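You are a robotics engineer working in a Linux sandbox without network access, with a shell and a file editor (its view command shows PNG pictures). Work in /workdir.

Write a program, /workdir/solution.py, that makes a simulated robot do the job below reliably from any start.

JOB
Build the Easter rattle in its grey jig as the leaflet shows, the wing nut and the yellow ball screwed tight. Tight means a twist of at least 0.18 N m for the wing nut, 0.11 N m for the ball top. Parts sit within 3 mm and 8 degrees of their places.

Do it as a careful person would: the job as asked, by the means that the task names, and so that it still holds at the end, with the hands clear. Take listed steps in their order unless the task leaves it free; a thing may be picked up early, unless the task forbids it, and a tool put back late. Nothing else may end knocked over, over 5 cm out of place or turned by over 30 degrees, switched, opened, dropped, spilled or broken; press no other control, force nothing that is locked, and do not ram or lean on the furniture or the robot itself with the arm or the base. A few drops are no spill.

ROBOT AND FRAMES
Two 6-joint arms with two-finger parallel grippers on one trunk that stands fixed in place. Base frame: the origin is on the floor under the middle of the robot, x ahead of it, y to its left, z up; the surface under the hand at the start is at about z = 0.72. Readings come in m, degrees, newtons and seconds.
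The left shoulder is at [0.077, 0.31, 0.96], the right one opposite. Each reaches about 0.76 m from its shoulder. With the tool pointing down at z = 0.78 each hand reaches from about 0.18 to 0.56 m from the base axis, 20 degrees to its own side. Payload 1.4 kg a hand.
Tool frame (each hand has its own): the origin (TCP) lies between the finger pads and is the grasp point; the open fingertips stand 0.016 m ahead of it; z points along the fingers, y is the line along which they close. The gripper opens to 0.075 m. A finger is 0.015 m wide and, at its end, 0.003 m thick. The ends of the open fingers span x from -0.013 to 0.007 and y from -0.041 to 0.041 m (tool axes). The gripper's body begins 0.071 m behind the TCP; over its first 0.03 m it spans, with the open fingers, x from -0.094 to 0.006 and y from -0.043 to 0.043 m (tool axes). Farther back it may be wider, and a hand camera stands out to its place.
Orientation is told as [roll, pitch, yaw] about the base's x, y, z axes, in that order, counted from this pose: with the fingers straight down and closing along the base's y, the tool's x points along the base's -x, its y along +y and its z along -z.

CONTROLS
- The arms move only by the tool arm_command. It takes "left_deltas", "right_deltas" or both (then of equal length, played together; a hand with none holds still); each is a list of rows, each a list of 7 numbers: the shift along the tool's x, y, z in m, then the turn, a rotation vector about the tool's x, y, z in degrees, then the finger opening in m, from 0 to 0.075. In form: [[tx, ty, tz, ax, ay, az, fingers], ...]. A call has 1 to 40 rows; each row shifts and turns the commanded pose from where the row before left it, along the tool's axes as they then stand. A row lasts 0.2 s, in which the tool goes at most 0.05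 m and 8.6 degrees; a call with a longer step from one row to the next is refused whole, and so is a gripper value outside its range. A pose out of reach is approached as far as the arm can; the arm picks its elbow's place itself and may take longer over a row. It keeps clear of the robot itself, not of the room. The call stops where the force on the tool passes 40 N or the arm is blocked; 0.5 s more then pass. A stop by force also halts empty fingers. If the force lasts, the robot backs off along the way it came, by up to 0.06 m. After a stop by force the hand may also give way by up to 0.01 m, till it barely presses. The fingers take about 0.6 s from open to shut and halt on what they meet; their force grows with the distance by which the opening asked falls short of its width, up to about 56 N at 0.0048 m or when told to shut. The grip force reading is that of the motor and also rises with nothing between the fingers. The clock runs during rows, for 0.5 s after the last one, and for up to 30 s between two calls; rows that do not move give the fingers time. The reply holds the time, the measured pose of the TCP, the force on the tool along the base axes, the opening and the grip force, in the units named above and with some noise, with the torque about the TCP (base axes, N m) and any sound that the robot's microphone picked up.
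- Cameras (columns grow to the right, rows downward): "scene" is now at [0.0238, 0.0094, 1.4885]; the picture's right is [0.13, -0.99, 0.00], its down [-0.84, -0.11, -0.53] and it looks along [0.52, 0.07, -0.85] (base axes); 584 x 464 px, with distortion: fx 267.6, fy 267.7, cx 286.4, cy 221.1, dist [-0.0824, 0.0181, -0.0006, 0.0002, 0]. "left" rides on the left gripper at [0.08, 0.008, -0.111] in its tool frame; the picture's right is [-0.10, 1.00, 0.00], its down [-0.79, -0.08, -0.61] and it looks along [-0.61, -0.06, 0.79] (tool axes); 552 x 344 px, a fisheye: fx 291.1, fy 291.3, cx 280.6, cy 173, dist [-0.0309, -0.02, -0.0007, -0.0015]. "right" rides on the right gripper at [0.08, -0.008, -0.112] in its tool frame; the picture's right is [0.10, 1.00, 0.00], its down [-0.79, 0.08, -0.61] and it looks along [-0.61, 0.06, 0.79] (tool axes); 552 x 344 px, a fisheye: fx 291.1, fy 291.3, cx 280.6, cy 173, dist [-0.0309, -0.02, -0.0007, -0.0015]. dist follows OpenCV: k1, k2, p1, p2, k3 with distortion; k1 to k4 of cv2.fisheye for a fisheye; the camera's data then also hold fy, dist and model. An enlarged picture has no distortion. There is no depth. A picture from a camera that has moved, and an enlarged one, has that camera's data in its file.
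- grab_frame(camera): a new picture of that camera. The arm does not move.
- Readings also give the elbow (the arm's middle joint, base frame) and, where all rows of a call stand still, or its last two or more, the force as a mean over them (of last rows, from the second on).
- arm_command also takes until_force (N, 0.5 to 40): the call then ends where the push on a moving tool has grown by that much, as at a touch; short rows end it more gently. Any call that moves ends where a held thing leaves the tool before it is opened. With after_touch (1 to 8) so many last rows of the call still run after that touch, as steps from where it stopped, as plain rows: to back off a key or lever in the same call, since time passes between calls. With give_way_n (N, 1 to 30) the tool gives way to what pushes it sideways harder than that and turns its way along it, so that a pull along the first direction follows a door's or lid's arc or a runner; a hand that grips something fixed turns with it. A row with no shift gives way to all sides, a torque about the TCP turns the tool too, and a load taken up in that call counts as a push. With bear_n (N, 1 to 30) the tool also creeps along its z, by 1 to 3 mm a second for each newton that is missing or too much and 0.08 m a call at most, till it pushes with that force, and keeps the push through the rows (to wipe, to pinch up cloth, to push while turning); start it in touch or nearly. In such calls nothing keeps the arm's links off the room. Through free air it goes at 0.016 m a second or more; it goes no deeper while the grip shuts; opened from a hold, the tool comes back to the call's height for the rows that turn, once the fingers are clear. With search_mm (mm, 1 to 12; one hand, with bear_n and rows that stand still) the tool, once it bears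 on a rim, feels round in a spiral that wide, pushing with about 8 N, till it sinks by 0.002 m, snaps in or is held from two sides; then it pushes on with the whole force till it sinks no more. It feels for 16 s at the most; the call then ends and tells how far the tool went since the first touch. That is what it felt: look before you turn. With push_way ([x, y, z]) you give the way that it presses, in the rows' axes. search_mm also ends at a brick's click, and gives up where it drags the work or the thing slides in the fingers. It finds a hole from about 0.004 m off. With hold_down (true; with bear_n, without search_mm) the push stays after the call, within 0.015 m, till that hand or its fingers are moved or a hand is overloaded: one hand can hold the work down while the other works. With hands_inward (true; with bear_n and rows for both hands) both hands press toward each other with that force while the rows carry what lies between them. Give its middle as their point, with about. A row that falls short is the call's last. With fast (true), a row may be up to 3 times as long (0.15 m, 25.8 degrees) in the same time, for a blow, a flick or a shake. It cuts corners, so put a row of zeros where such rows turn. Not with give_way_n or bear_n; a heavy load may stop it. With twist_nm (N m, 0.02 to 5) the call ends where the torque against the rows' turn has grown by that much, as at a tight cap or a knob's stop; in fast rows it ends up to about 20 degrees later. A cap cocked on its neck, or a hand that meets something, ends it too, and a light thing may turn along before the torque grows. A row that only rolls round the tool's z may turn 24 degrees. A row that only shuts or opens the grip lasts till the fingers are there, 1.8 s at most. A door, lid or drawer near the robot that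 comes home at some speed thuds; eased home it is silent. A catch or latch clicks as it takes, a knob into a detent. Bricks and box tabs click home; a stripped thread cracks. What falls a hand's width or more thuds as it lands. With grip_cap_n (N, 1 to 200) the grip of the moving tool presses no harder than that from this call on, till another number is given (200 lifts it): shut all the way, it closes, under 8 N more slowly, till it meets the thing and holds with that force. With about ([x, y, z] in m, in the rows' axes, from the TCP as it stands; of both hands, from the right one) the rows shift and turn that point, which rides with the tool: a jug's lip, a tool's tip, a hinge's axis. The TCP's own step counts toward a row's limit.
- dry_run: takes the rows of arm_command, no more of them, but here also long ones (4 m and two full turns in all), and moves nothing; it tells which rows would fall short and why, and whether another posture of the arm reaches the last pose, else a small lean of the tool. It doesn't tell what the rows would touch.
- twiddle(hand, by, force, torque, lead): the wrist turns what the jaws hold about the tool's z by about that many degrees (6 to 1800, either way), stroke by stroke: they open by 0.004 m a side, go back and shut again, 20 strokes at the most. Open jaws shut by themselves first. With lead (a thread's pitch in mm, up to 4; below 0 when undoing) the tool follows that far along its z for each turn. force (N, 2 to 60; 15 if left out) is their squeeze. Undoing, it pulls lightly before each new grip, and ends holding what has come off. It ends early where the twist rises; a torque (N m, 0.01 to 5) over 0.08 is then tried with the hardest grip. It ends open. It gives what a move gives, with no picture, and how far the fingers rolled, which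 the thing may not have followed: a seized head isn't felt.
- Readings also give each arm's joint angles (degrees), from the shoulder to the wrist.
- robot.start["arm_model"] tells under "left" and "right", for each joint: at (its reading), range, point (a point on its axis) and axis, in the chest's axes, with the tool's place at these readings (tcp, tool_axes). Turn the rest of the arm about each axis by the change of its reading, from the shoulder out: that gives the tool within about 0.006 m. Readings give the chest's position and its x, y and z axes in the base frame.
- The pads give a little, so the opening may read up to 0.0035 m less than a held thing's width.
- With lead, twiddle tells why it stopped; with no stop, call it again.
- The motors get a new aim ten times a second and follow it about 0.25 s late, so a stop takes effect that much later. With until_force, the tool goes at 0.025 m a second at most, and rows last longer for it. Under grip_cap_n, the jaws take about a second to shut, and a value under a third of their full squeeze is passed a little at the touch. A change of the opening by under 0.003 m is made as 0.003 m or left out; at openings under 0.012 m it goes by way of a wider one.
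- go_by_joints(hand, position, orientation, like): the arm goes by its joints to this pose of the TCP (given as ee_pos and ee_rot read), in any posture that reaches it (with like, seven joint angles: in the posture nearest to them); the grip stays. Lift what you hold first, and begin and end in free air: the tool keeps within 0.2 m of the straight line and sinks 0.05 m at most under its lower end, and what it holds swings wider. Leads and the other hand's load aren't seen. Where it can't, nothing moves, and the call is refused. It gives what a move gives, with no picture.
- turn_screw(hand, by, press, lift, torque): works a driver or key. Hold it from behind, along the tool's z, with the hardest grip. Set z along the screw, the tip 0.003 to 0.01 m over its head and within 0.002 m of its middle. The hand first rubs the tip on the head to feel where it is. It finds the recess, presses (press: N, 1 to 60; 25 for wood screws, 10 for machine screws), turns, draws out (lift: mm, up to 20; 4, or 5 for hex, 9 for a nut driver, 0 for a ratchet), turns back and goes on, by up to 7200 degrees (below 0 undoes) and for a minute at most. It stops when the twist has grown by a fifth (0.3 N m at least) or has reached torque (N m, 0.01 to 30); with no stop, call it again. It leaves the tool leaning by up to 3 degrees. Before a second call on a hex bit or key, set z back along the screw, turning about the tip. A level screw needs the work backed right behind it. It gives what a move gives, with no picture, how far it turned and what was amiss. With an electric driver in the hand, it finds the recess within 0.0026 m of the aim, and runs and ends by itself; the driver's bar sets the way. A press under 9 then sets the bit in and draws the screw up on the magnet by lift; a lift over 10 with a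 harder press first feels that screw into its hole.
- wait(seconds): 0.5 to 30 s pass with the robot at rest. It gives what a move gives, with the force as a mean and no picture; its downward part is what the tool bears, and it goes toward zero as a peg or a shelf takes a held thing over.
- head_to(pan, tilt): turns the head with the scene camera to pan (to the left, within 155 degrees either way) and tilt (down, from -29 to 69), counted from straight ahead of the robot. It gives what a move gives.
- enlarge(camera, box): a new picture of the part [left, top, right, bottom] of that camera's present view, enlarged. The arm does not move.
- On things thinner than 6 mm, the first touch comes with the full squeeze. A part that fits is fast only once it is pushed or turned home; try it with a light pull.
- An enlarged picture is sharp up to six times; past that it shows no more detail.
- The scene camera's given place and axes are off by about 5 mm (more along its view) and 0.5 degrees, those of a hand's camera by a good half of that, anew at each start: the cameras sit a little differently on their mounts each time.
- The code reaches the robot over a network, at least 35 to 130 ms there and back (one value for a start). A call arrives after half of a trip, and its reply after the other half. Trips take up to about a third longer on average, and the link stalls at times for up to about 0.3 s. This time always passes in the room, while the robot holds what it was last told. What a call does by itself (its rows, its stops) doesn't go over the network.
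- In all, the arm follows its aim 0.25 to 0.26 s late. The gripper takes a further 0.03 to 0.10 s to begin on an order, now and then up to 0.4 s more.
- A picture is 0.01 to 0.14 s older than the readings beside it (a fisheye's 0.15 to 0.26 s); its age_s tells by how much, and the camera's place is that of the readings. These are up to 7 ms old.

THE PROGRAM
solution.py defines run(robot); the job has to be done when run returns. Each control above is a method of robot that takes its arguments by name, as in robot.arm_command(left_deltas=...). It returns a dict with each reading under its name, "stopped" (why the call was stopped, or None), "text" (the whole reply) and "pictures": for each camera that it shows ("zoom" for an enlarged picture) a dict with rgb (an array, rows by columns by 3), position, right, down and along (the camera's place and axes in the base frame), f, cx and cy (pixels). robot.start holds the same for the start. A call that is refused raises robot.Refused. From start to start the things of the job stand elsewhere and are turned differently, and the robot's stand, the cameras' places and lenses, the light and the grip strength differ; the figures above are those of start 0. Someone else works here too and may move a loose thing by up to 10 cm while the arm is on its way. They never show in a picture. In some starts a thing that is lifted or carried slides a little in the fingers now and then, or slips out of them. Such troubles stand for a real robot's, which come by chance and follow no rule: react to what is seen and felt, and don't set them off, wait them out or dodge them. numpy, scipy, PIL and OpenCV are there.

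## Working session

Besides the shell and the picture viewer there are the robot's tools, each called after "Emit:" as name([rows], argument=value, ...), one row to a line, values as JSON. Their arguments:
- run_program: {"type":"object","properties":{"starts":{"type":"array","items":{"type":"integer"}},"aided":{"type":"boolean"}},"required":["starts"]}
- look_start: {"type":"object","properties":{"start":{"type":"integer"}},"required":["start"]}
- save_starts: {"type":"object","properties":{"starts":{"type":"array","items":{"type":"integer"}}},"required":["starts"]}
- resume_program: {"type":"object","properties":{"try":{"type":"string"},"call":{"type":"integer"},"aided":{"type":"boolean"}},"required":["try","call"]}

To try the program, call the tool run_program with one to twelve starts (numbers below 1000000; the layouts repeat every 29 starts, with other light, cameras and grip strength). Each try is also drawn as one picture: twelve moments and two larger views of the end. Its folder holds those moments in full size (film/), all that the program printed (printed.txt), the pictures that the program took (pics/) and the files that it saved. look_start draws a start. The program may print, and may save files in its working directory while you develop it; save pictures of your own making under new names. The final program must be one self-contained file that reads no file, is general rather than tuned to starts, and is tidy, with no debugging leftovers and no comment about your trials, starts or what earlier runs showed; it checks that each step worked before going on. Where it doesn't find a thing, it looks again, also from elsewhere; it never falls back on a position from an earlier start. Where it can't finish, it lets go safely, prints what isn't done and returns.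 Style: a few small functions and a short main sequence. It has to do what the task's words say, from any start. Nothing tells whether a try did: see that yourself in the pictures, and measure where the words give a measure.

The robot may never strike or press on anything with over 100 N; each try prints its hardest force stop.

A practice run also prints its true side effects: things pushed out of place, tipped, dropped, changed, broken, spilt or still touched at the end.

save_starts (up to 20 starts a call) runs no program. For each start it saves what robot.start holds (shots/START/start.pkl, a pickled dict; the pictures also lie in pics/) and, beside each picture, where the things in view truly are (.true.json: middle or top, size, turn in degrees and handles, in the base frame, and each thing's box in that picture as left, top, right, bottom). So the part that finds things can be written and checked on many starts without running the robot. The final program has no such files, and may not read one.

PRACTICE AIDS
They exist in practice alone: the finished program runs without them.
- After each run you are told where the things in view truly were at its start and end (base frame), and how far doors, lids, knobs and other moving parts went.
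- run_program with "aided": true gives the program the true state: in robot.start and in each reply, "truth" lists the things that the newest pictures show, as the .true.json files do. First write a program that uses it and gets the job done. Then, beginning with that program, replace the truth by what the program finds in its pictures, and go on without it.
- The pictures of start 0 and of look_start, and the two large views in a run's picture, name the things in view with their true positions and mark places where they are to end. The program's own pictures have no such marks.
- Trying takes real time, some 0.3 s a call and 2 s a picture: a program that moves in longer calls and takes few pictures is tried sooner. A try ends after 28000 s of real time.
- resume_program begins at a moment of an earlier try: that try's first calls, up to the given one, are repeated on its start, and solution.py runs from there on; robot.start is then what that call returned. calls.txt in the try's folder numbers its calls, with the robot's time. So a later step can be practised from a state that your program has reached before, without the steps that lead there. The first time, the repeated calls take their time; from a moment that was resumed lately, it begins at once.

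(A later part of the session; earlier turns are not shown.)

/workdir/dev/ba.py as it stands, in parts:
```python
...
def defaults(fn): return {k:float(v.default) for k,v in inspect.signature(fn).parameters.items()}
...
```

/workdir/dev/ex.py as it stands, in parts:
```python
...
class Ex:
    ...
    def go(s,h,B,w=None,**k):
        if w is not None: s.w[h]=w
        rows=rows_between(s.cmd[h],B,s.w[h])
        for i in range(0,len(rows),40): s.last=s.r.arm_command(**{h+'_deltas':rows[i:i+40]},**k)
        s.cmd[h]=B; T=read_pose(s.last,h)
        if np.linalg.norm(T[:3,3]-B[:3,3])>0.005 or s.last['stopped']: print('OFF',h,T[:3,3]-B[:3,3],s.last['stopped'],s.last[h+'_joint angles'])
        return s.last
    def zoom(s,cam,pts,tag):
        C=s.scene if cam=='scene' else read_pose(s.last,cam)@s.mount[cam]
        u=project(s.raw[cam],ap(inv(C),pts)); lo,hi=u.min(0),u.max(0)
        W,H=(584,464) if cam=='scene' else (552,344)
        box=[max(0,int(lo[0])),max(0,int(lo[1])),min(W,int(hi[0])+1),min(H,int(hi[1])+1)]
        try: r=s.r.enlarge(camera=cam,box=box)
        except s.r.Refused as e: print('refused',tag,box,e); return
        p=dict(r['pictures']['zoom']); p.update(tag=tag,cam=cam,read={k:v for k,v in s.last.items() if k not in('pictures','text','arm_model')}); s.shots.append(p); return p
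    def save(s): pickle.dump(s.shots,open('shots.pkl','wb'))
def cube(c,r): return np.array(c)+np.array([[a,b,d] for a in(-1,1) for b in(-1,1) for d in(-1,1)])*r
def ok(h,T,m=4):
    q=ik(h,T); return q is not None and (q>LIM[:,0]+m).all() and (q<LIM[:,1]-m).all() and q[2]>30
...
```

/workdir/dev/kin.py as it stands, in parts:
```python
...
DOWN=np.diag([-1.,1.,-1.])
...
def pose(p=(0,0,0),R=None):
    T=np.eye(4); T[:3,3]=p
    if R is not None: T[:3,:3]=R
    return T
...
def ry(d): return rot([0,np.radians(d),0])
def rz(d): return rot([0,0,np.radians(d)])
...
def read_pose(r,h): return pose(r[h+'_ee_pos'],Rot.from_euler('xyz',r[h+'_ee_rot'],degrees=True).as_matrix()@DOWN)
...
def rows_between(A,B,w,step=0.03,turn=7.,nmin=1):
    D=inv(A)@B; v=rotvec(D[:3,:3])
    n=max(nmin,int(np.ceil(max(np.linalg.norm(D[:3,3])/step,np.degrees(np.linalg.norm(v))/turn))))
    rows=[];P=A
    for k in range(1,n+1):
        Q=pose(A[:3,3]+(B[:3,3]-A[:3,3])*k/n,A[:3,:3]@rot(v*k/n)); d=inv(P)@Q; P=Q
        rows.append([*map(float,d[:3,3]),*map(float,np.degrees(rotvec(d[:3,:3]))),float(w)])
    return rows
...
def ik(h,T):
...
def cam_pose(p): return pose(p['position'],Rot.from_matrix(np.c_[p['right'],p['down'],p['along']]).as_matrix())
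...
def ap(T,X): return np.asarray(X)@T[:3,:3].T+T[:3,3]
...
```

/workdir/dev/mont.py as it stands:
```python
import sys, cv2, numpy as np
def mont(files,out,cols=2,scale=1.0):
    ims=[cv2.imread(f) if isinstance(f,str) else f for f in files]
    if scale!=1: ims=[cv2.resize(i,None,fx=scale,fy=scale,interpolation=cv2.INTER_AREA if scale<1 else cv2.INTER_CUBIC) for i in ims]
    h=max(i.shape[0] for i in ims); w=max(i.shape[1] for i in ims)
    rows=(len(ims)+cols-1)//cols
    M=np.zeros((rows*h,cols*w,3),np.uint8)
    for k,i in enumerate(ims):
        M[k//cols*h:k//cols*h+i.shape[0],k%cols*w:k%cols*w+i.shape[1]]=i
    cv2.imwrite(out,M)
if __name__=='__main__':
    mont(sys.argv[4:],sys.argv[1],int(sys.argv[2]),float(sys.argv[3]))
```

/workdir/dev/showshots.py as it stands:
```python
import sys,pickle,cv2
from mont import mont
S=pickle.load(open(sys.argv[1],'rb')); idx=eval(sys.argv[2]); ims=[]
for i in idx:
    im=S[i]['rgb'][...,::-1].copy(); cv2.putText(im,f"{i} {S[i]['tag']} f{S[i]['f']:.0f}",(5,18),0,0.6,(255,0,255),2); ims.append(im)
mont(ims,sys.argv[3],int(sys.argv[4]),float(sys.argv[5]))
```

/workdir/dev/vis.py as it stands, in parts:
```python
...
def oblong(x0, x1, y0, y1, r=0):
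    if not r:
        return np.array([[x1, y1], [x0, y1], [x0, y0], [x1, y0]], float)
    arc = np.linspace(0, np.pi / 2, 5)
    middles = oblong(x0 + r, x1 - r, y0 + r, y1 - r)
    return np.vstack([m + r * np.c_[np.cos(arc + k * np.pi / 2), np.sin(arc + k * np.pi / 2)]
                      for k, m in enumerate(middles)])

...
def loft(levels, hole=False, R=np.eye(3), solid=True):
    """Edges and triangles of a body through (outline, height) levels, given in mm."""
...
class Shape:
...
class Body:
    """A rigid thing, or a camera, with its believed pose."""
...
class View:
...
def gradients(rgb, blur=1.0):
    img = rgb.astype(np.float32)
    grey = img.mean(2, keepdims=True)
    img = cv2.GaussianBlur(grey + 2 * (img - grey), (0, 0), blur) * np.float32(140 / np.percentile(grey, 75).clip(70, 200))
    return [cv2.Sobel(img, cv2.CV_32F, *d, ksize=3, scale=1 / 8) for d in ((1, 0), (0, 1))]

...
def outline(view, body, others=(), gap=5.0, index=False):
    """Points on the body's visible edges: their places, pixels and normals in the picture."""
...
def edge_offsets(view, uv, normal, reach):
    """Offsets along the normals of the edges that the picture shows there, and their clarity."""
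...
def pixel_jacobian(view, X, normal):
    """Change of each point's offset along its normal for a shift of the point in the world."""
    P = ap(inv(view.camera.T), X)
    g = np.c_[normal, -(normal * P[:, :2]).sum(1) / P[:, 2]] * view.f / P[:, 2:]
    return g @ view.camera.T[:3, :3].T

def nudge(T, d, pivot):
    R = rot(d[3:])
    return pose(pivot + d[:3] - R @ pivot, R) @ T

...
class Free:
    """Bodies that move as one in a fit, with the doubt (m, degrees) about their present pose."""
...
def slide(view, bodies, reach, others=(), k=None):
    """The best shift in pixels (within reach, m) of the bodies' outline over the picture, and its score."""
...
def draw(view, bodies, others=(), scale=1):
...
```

```bash
cd /workdir
python3 - <<'EOF'
import re
s=open('dev/models.py').read()
def sub(name,args):
    global s
    s=re.sub(r'def %s\([^)]*\)'%name,'def %s(%s)'%(name,args),s,1)
sub('jig','x0=-54.9,x1=205.3,w=40,t=7.5,s=27.75,sz=45.5,h=11.5,p0=135.2,p1=165,pw=28.9,pi=21,pz=79.9,lz=85.9')
sub('handle','w=22,r=3.2,z1=72,r1=7.45,z2=80.8,q=10,z3=104,q2=8,z4=105.2,r2=4.5,z5=114.2,r3=2.85,z6=125.4,c=1.2')
sub('plain','x0=-20,x1=180,w=20,r=6.3,t=8,h=8,dx=134,dy=11.5,dr=3,dz=22,sx=166,sr=2.95,sz=54.2')
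sub('painted','x0=-20,x1=180,w=20,r=6.1,t=8,h=5,sx=166,h2=3.6,a=2.9,b=4.3,f0=43.6,f1=87.7,f2=131.9,fr=4.6')
sub('cog','R=21.9,a=1.92,r=12.76,b=2.5,h=10.5,t=24')
sub('block','x0=120,x1=180,w=20,r=3.25,t=25,s=2.05,se=148.3,dx=134,dy=11.5,h=3.6,sx=166,h2=3.6')
sub('ball','r0=11,z1=7.1,R=15,z2=19.5,r3=8.1,z3=27.6')
sub('nut','r0=7,r1=5.8,hz=8.9,h=3.2,t=1.55,ax=6.6,az=2.3,bx=15,bz=7,cx=15.8,cz=14.2,dx=15.2,dz=16.3,ex=13.1,ez=17.5,fx=9,fz=17.2,gx=5.4,gz=8.8')
sub('rest','l=130,w=150,t=5,rw=11.5,rz_=14')
open('dev/models.py','w').write(s)
EOF
cat > solution.py <<'EOF'
import sys
sys.path.insert(0,'/workdir/dev')
from ex import *
def run(robot):
    e=Ex(robot)
    for h in('left','right'):
        for w in(0.075,0.04,0.015,0.0):
            T=e.cmd[h]
            e.last=robot.arm_command(**{h+'_deltas':[[0,0,0,0,0,0,w]]*3}); e.w[h]=w
            print(h,w,e.last[h+'_width'],e.last[h+'_grip_force'])
            e.zoom(h,ap(T,cube([-0.005,0,0],[.012,.042,.018])),'own')
    e.go('right',pose([0.36,-0.13,0.93],rz(75)@ry(-65)@DOWN),0.075)
    e.go('left',pose([0.33,0.3,0.93],DOWN),0.05)
    for yaw,tilt in((0,0),(-45,0),(-90,0),(45,0),(90,0),(-90,40)):
        T=pose([0.38,0.08,0.885],rz(yaw)@ry(-tilt)@DOWN)
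        if not ok('left',T,2): print('skip',yaw,ik('left',T)); continue
        e.go('left',T)
        e.zoom('right',ap(T,cube([-0.03,0,-0.06],[.09,.06,.09])),'all')
        e.zoom('right',ap(T,cube([-0.005,0,-0.005],[.02,.03,.025])),'tips')
        e.zoom('scene',ap(T,cube([-0.03,0,-0.06],[.09,.06,.09])),'all')
    e.save()
EOF
```

```text
<stdin>:5: DeprecationWarning: 'count' is passed as positional argument
```

Emit:
run_program(starts=[0], aided=true)

```text
start 0: the program ran to its end; ended at 35 s after 38 calls; force stops 0; side effects: none; picture: runs/005_start0/film.png
truly, at the start (base frame, m): rattle handle middle [0.563, -0.235, 0.789], turned -117.0 degrees; plain cheek middle [0.488, 0.42, 0.751], turned -146.0 degrees; cog wheel middle [0.453, 0.203, 0.732], turned -121.0 degrees; slotted end block middle [0.401, 0.065, 0.733], turned -40.0 degrees; wooden reed middle [0.528, -0.324, 0.753], turned -117.0 degrees; painted cheek middle [0.343, 0.388, 0.738], turned -89.0 degrees; wing nut middle [0.573, 0.175, 0.727], turned -139.0 degrees; ball top middle [0.323, 0.212, 0.734], turned 169.0 degrees; cheek rest middle [0.388, 0.389, 0.727], turned -89.0 degrees; rattle parts block middle [0.518, -0.279, 0.735], turned -117.0 degrees
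truly, at the end (base frame, m): rattle handle middle [0.563, -0.235, 0.789], turned -117.0 degrees; plain cheek middle [0.488, 0.42, 0.751], turned -146.0 degrees; cog wheel middle [0.453, 0.203, 0.732], turned -121.0 degrees; slotted end block middle [0.401, 0.065, 0.733], turned -40.0 degrees; wooden reed middle [0.528, -0.324, 0.753], turned -117.0 degrees; painted cheek middle [0.343, 0.388, 0.738], turned -89.0 degrees; ball top middle [0.323, 0.212, 0.734], turned 169.0 degrees; rattle parts block middle [0.518, -0.279, 0.735], turned -117.0 degrees; cheek rest middle [0.388, 0.389, 0.727], turned -89.0 degrees; cart wheel middle [0.56, -0.47, 0.769], turned -90.0 degrees
left 0.075 0.075 0.0
left 0.04 0.04 0.1
left 0.015 0.015 0.0
left 0.0 0.0 42.8
right 0.075 0.075 0.1
right 0.04 0.04 0.1
right 0.015 0.015 0.0
right 0.0 0.0 43.2
skip 90 [ 28.8108  23.4323  98.0854  58.4823  90.     118.8108]
```

```bash
cd /workdir; python3 dev/showshots.py runs/005_start0/shots.pkl '[0,1,2,4,8,9,11,12,14,15,17,18]' /tmp/a.png 4 0.85
```

```text
(no output)
```

View /tmp/a.png

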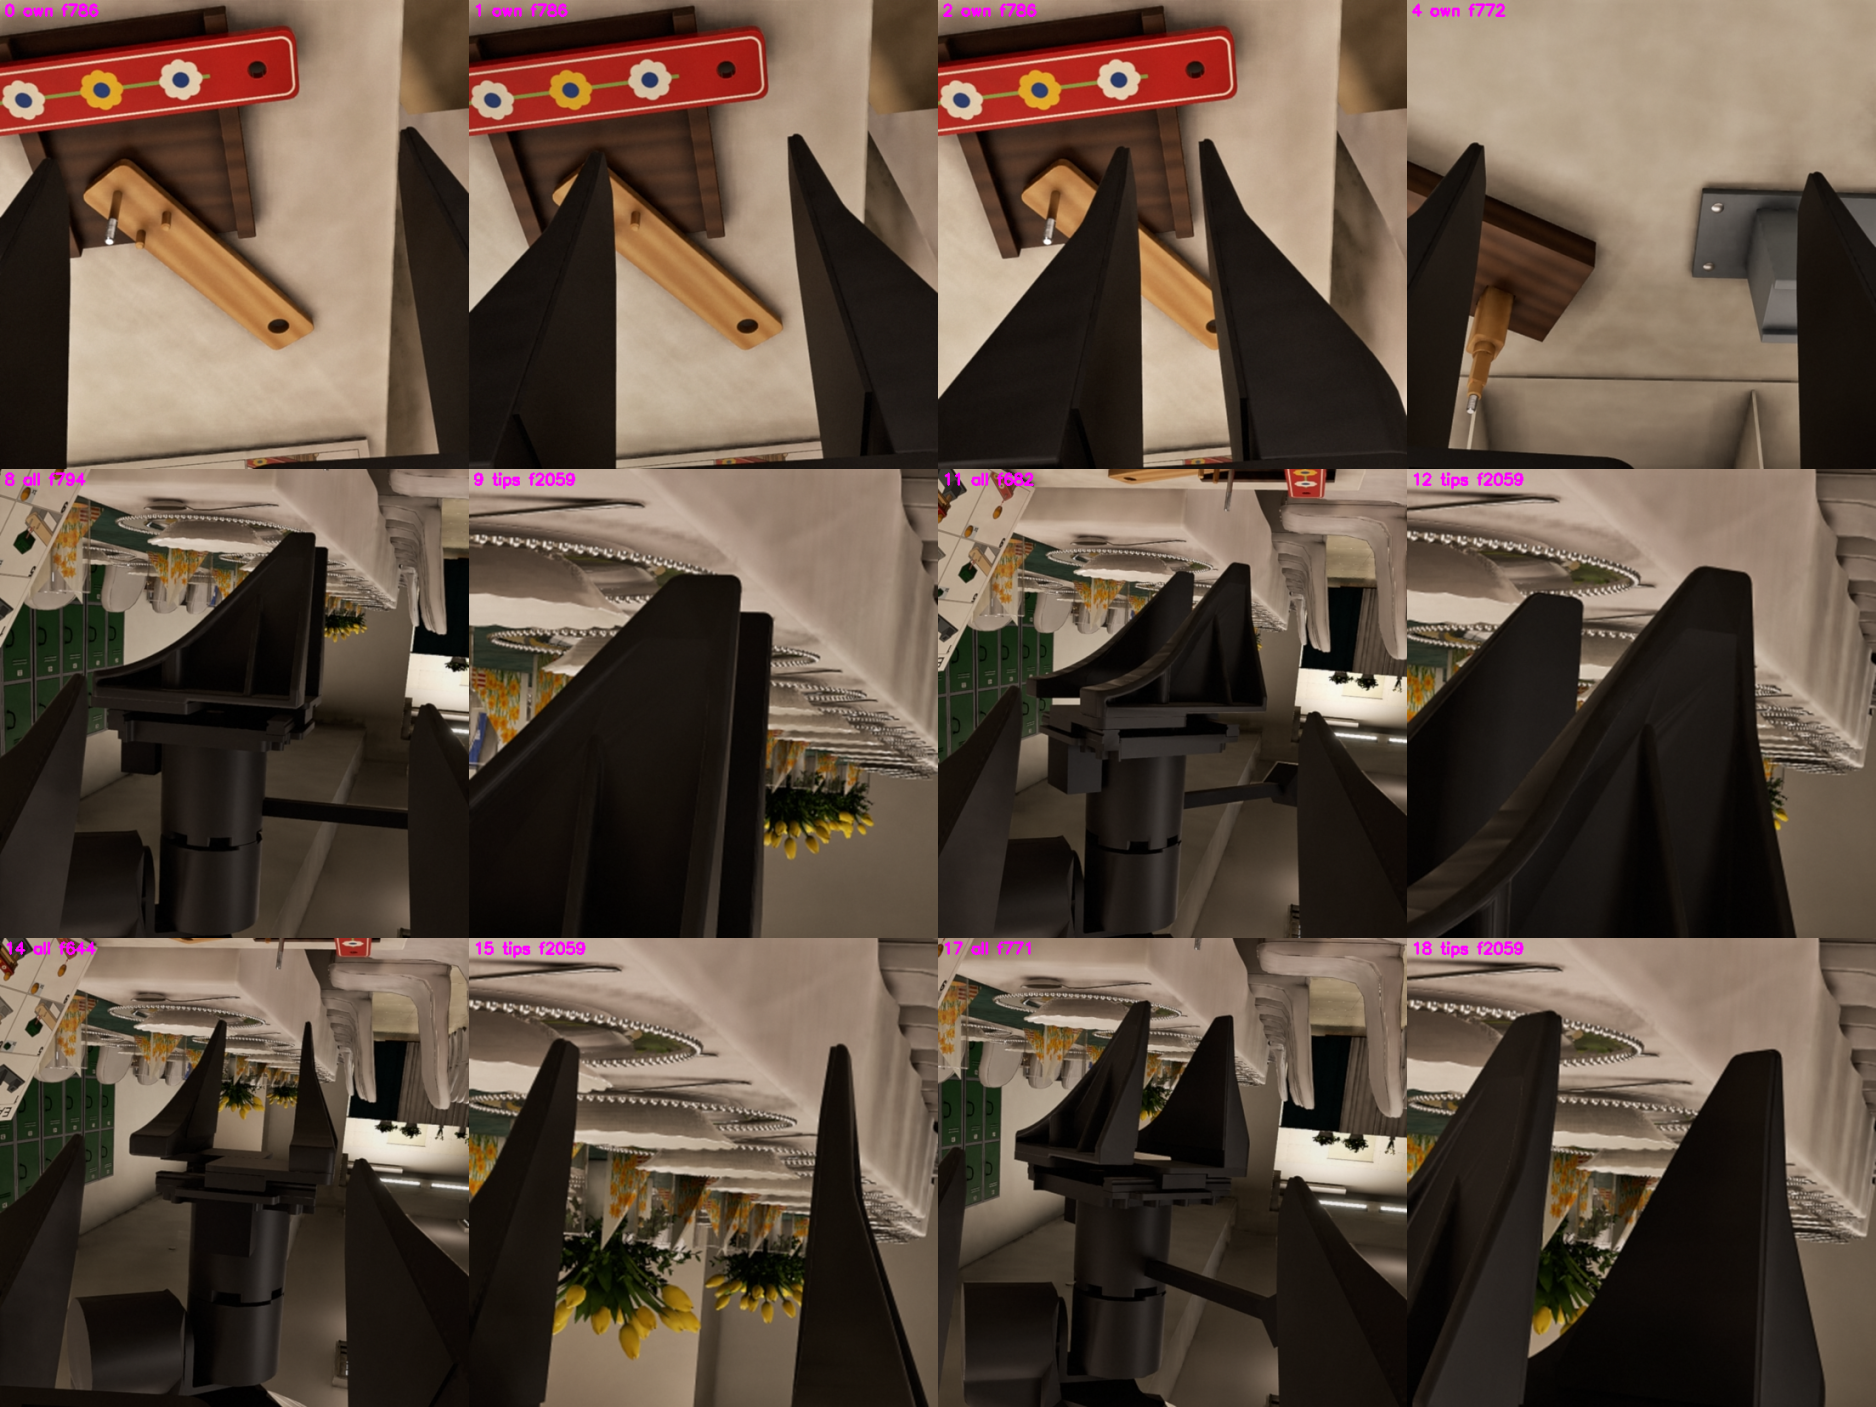

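```bash
cd /workdir/dev; cat >> models.py <<'EOF'
def fingers(w=50,zt=16,x1=6.8,a0=-1.5,t0=2.2,za=14.5,a1=-3,t1=2.8,zb=4,a2=-10,t2=4.8,zc=-20,a3=-29,t3=14,zd=-38,a4=-48,t4=21,ze=-49,a5=-70,t5=25,zf=-53,a6=-92,zg=-61,c=1):
    L=[(zg,a6,x1,t5+2),(zf,a6,x1,t5+1),(ze,a5,x1,t5),(zd,a4,x1,t4),(zc,a3,x1,t3),(zb,a2,x1,t2),(za,a1,x1,t1),(zt,a0,x1-c,t0)]
    return Shape(*[loft([(oblong(a,b,*sorted((s*w/2,s*(w/2+t)))),z) for z,a,b,t in L]) for s in(-1,1)])
EOF
cat > t5.py <<'EOF'
import pickle
from ba import *
from mont import mont
np.set_printoptions(precision=2,suppress=True,linewidth=200)
S=pickle.load(open('../runs/005_start0/shots.pkl','rb'))
dims=defaults(fingers); dims.pop('w'); fixed=('zt','x1','za','zc','zd','ze','zg')
groups={}
V=[]
for i,s in enumerate(S):
    if i in(3,7): continue
    h=s['cam'] if s['tag']=='own' else 'left'
    C=inv(read_pose(s['read'],h))@cam_pose(s); key=(s['cam'],) if s['tag']=='own' else (s['cam'],s['read']['time_s'])
    cam=groups.setdefault(key,Body(None,C)); v=View(s,cam); v.w=s['read'][h+'_width']*1000; v.i=i; v.own=s['tag']=='own'
    v.grad=gradients(((s['rgb']/255.)**0.8*255)); V.append(v)
done=set()
for v in V:
    if v.camera in done: continue
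    done.add(v.camera); b=Body(fingers(v.w,**dims),np.eye(4)); sc,d=slide(v,[b],0.005 if v.own else 0.02); v.camera.T=pose(-d)@v.camera.T; print(v.i,sc,d*1000)
frees=[Free([c],0.003,0.4,c.T[:3,3]) if len(k)==1 else Free([c],0.004,3,[0,0,0]) for k,c in groups.items()]
keys=[k for k in dims if k not in fixed]; d0=dict(dims); nf=6*len(frees); N=nf+len(keys)
weight=np.r_[np.concatenate([f.weight for f in frees]),np.full(len(keys),1/1.5**2)]
for blur in(8,8,6,6,4,4,3,3,2,2,1.5,1.5,1,1):
    rows=[]
    for v in V:
        b=Body(fingers(v.w,**dims),np.eye(4)); b.shape.sharp[:]=False
        X,uv,nr,ei,part=outline(v,b,index=True); g=pixel_jacobian(v,X,nr); J=np.zeros((len(X),N))
        for j,f in enumerate(frees):
            if v.camera in f.bodies: J[:,6*j:6*j+6]=-np.c_[g,np.cross(X-f.pivot,g)]
        for j,k in enumerate(keys):
            dE=(fingers(v.w,**{**dims,k:dims[k]+0.01}).edges[:,:2]-b.shape.edges[:,:2])/0.01; J[:,nf+j]=((dE[ei,0]*(1-part)+dE[ei,1]*part)*g).sum(1)
        rows.append((J,*edge_offsets(v,uv,nr,int(2.5*blur)+2)))
    J,at,clear=(np.concatenate(x) for x in zip(*rows)); moved=np.r_[np.concatenate([f.moved for f in frees]),[dims[k]-d0[k] for k in keys]]; d=np.zeros(N)
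    for _ in range(4):
        p=clear**2*np.exp(-0.5*((at-(J@d)[:,None])/blur)**2); p/=(p.sum(1,keepdims=True)+0.15)*2*blur**2
        H=J.T@(J*p.sum(1)[:,None])+np.diag(weight); d=np.linalg.solve(H,J.T@(p*at).sum(1)-weight*moved)
    for f,step in zip(frees,d[:nf].reshape(-1,6)):
        for b in f.bodies: b.T=nudge(b.T,step,f.pivot)
        f.pivot,f.moved=f.pivot+step[:3],f.moved+step
    for k,s in zip(keys,d[nf:]): dims[k]+=s
print(','.join(f'{k}={v:.1f}' for k,v in dims.items()))
for f,k in zip(frees,groups): print(k,f.moved[:3]*1000,np.degrees(f.moved[3:]))
ims={}
for v in V:
    b=Body(fingers(v.w,**dims),np.eye(4)); b.shape.sharp[:]=False; ims[v.i]=draw(v,[b])
mont([ims[i] for i in(0,2,4,8,9,14,15,13)],'/tmp/a.png',4,0.8)
EOF
python3 t5.py | tail -14
```

```text
22 0.17566853761672974 [ 1.33 -0.66 -0.76]
zt=16.0,x1=6.8,a0=-2.8,t0=2.2,za=14.5,a1=-5.4,t1=2.9,zb=-4.8,a2=-22.4,t2=6.2,zc=-20.0,a3=-35.1,t3=10.8,zd=-38.0,a4=-51.6,t4=18.6,ze=-49.0,a5=-71.5,t5=23.0,zf=-56.0,a6=-98.1,zg=-61.0,c=0.1
('left',) [-1.17 -1.37  2.78] [-0.17  0.17 -0.42]
('right',) [-0.21  0.7  -5.64] [-0.21  0.58  0.43]
('right', 19.4) [ 2.02 -7.49 -0.81] [ 2.17  2.1  -0.26]
('scene', 19.4) [-2.49 -0.27 -1.76] [ 1.71  1.8  -0.51]
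('right', 22.0) [ -8.26 -10.35  -0.62] [ 2.46  0.67 -0.92]
('scene', 22.0) [-0.4  -1.   -4.42] [ 2.64 -1.46  0.49]
('right', 24.3) [-12.76  -1.27  -7.19] [-0.45 -0.19 -5.  ]
('scene', 24.3) [ -6.86 -12.95 -12.3 ] [ 2.48 -0.91 -0.53]
('right', 29.4) [ 3.15 -2.07 -1.99] [-0.79  2.76 -0.76]
('scene', 29.4) [-1.5  -3.58 -0.2 ] [ 0.94  1.74 -1.2 ]
('right', 34.3) [-5.53 -0.99  2.65] [ 2.78 -5.77 -2.77]
('scene', 34.3) [-1.61  1.22  3.75] [ 1.09 -0.86 -1.55]
```

View /tmp/a.png

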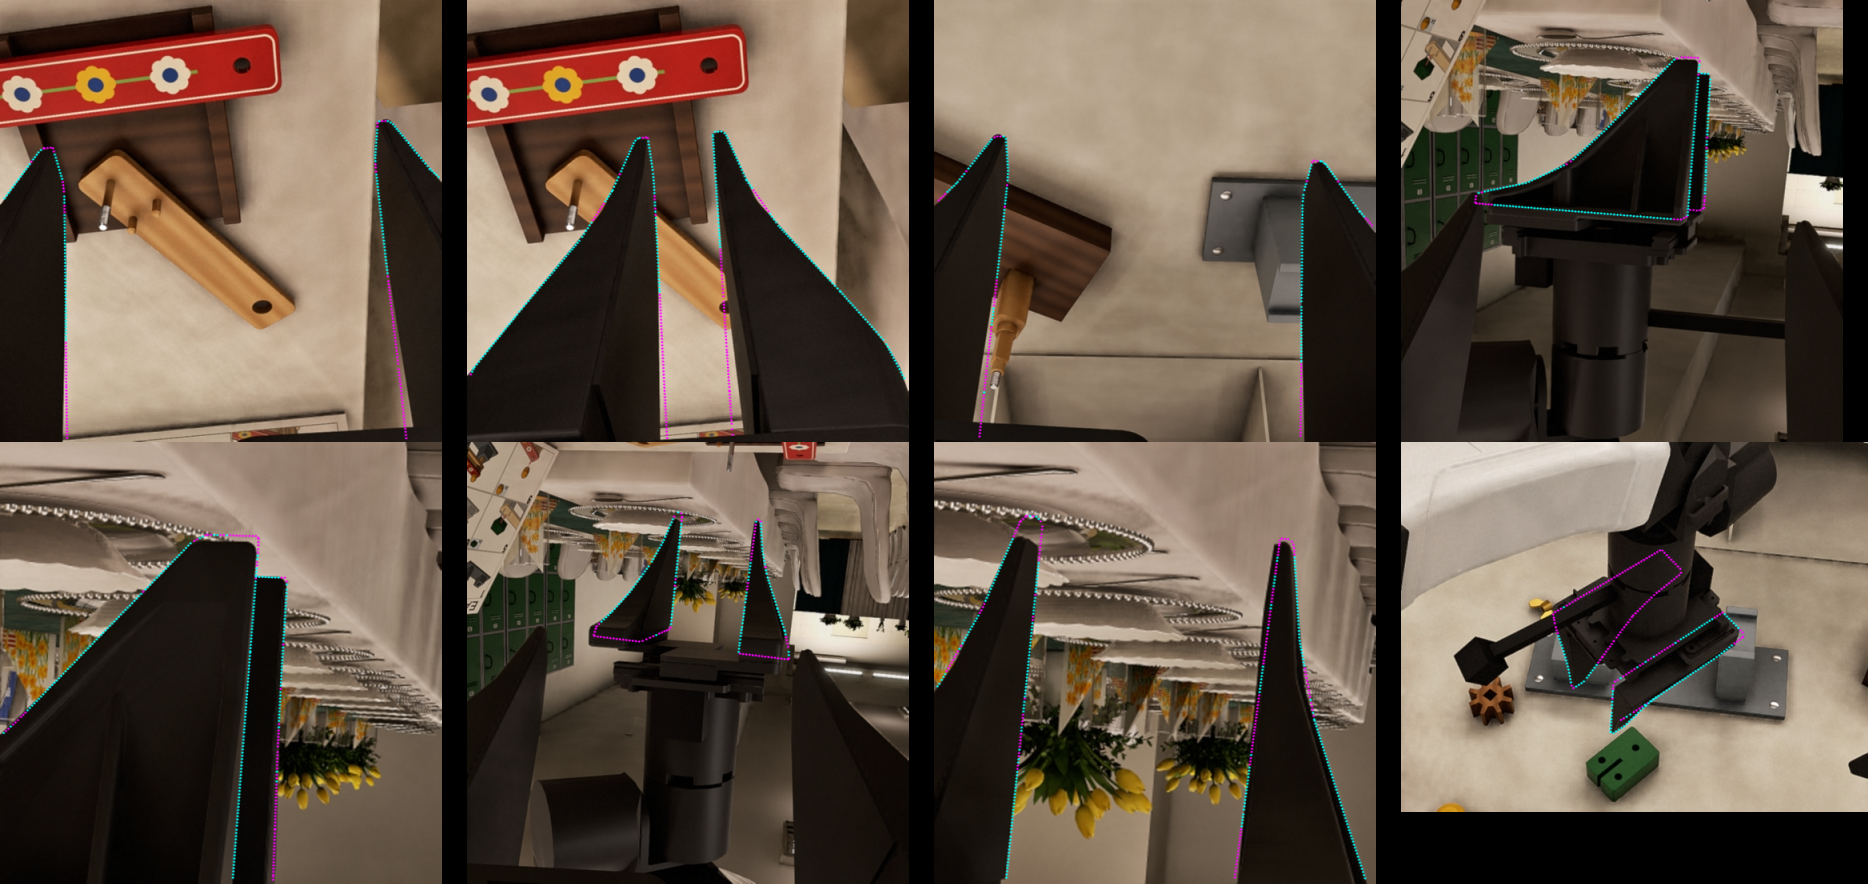

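```bash
cd /workdir/dev; python3 - <<'EOF'
s=open('models.py').read()
s=s[:s.index('def fingers')]+'''def fingers(w=50,zt=16,x1=6.8,a0=-2.8,t0=2.2,za=14.5,a1=-5,t1=2.9,zb=-3,a2=-20,t2=5.6,zc=-20,a3=-35,t3=11,zd=-38,a4=-51.6,t4=18.6,ze=-49,a5=-71.5,t5=23,zf=-56,a6=-96,zg=-61,c=0.8,i0=0,k=2,kx=0):
    L=[(zg,a6,x1,t5+2),(zf,a6,x1,t5+1),(ze,a5,x1,t5),(zd,a4,x1,t4),(zc,a3,x1,t3),(zb,a2,x1,t2),(za,a1,x1,t1),(zt,a0,x1-c,t0)]
    return Shape(*[loft([(oblong(a,b+kx*(16-z)/77,*sorted((s*(w/2+i0+k*(16-z)/77),s*(w/2+t)))),z) for z,a,b,t in L]) for s in(-1,1)])
'''
open('models.py','w').write(s)
s=open('t5.py').read()
s=s.replace("    if i in(3,7): continue\n","    if i in(3,7) or s['cam']=='scene': continue\n").replace("(0,2,4,8,9,14,15,13)","(0,2,6,8,9,14,15,18)").replace("Free([c],0.004,3,[0,0,0])","Free([c],0.006,2,[0,0,0])")
open('t5.py','w').write(s)
EOF
python3 t5.py | tail -8
```

```text
zt=16.0,x1=6.8,a0=-4.2,t0=2.9,za=14.5,a1=-6.2,t1=3.2,zb=-10.1,a2=-28.5,t2=7.5,zc=-20.0,a3=-36.9,t3=11.4,zd=-38.0,a4=-53.4,t4=19.0,ze=-49.0,a5=-74.0,t5=23.5,zf=-54.7,a6=-95.4,zg=-61.0,c=-0.2,i0=-0.3,k=3.6,kx=0.3
('left',) [0.39 0.19 3.98] [-0.06 -0.18 -0.05]
('right',) [ 0.14 -1.14 -5.2 ] [-0.32  0.19 -0.15]
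('right', 19.4) [  2.91 -13.9   -0.96] [ 1.11  2.21 -0.16]
('right', 22.0) [-11.43 -14.62  -3.12] [ 2.33  0.74 -0.98]
('right', 24.3) [-5.44 -1.84 -0.61] [ 2.64 -0.79 -0.18]
('right', 29.4) [10.37 -7.55 -3.21] [-0.48  2.12  0.25]
('right', 34.3) [-3.97 -3.72  4.51] [ 2.27 -1.32 -1.04]
```

View /tmp/a.png

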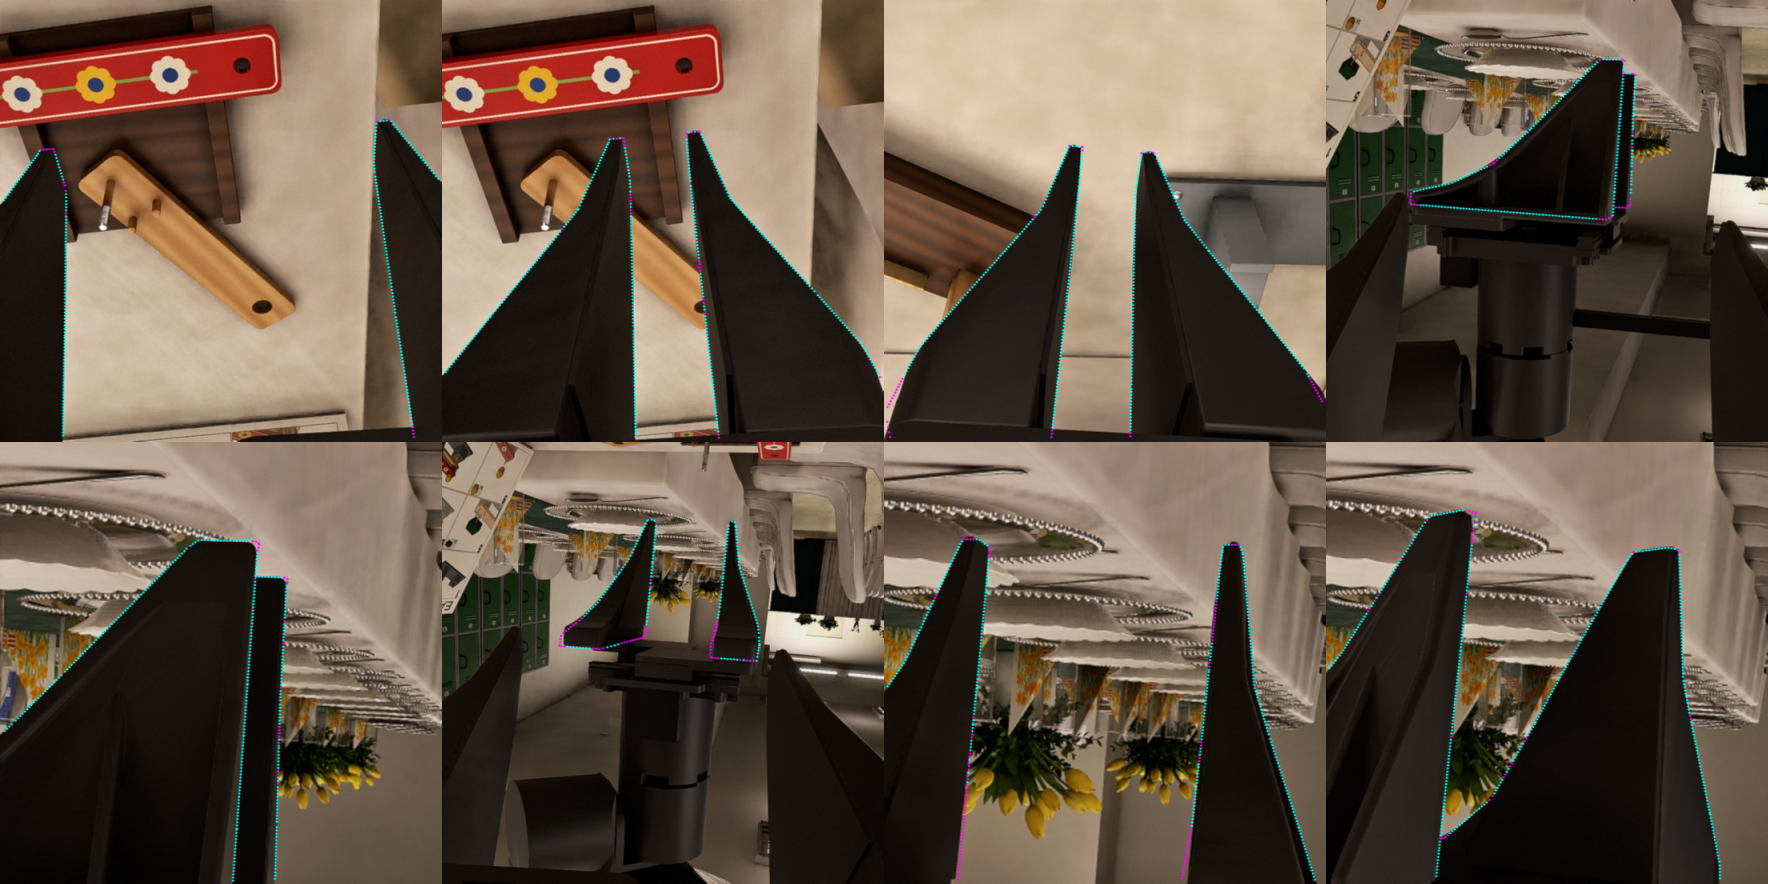

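```bash
cd /workdir; python3 - <<'EOF'
import re
s=open('dev/models.py').read()
s=re.sub(r'def fingers\([^)]*\)','def fingers(w=50,zt=16,x1=6.8,a0=-4.2,t0=2.9,za=14.5,a1=-6.2,t1=3.2,zb=-10.1,a2=-28.5,t2=7.5,zc=-20.0,a3=-36.9,t3=11.4,zd=-38.0,a4=-53.4,t4=19.0,ze=-49.0,a5=-74.0,t5=23.5,zf=-54.7,a6=-95.4,zg=-61.0,c=0,i0=-0.3,k=3.6,kx=0.3)',s)
open('dev/models.py','w').write(s)
EOF
cat > solution.py <<'EOF'
import sys
sys.path.insert(0,'/workdir/dev')
from ex import *
def run(robot):
    e=Ex(robot); rows={}
    for h,s in(('left',1),('right',-1)):
        R=rz(55*s); T=pose(np.array([0.06,0.3*s,0.97])+R@[0.25,0,0],R@DOWN)
        rows[h+'_deltas']=rows_between(e.cmd[h],T,0.075,nmin=20); e.cmd[h]=T
    e.last=robot.arm_command(**rows); print(e.last['stopped'],[read_pose(e.last,h)[:3,3]-e.cmd[h][:3,3] for h in e.cmd])
    R=rz(robot.start['head pan, tilt'][0])
    e.zoom('scene',cube([0.55,0,0.72],[.25,.45,0])@R.T,'wide')
    e.last=robot.grab_frame(camera='scene') and e.last
    for y in(0.33,0,-0.33):
        e.zoom('scene',cube([0.52,y,0.72],[.22,.22,0])@R.T,'tile')
    for h in e.cmd:
        for w in(0.06,0.02):
            e.last=robot.arm_command(**{h+'_deltas':[[0,0,0,0,0,0,w]]*3}); e.w[h]=w
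            e.zoom(h,ap(e.cmd[h],cube([-0.005,0,0],[.012,.042,.018])),'own')
    e.save()
EOF
```

```text
(no output)
```

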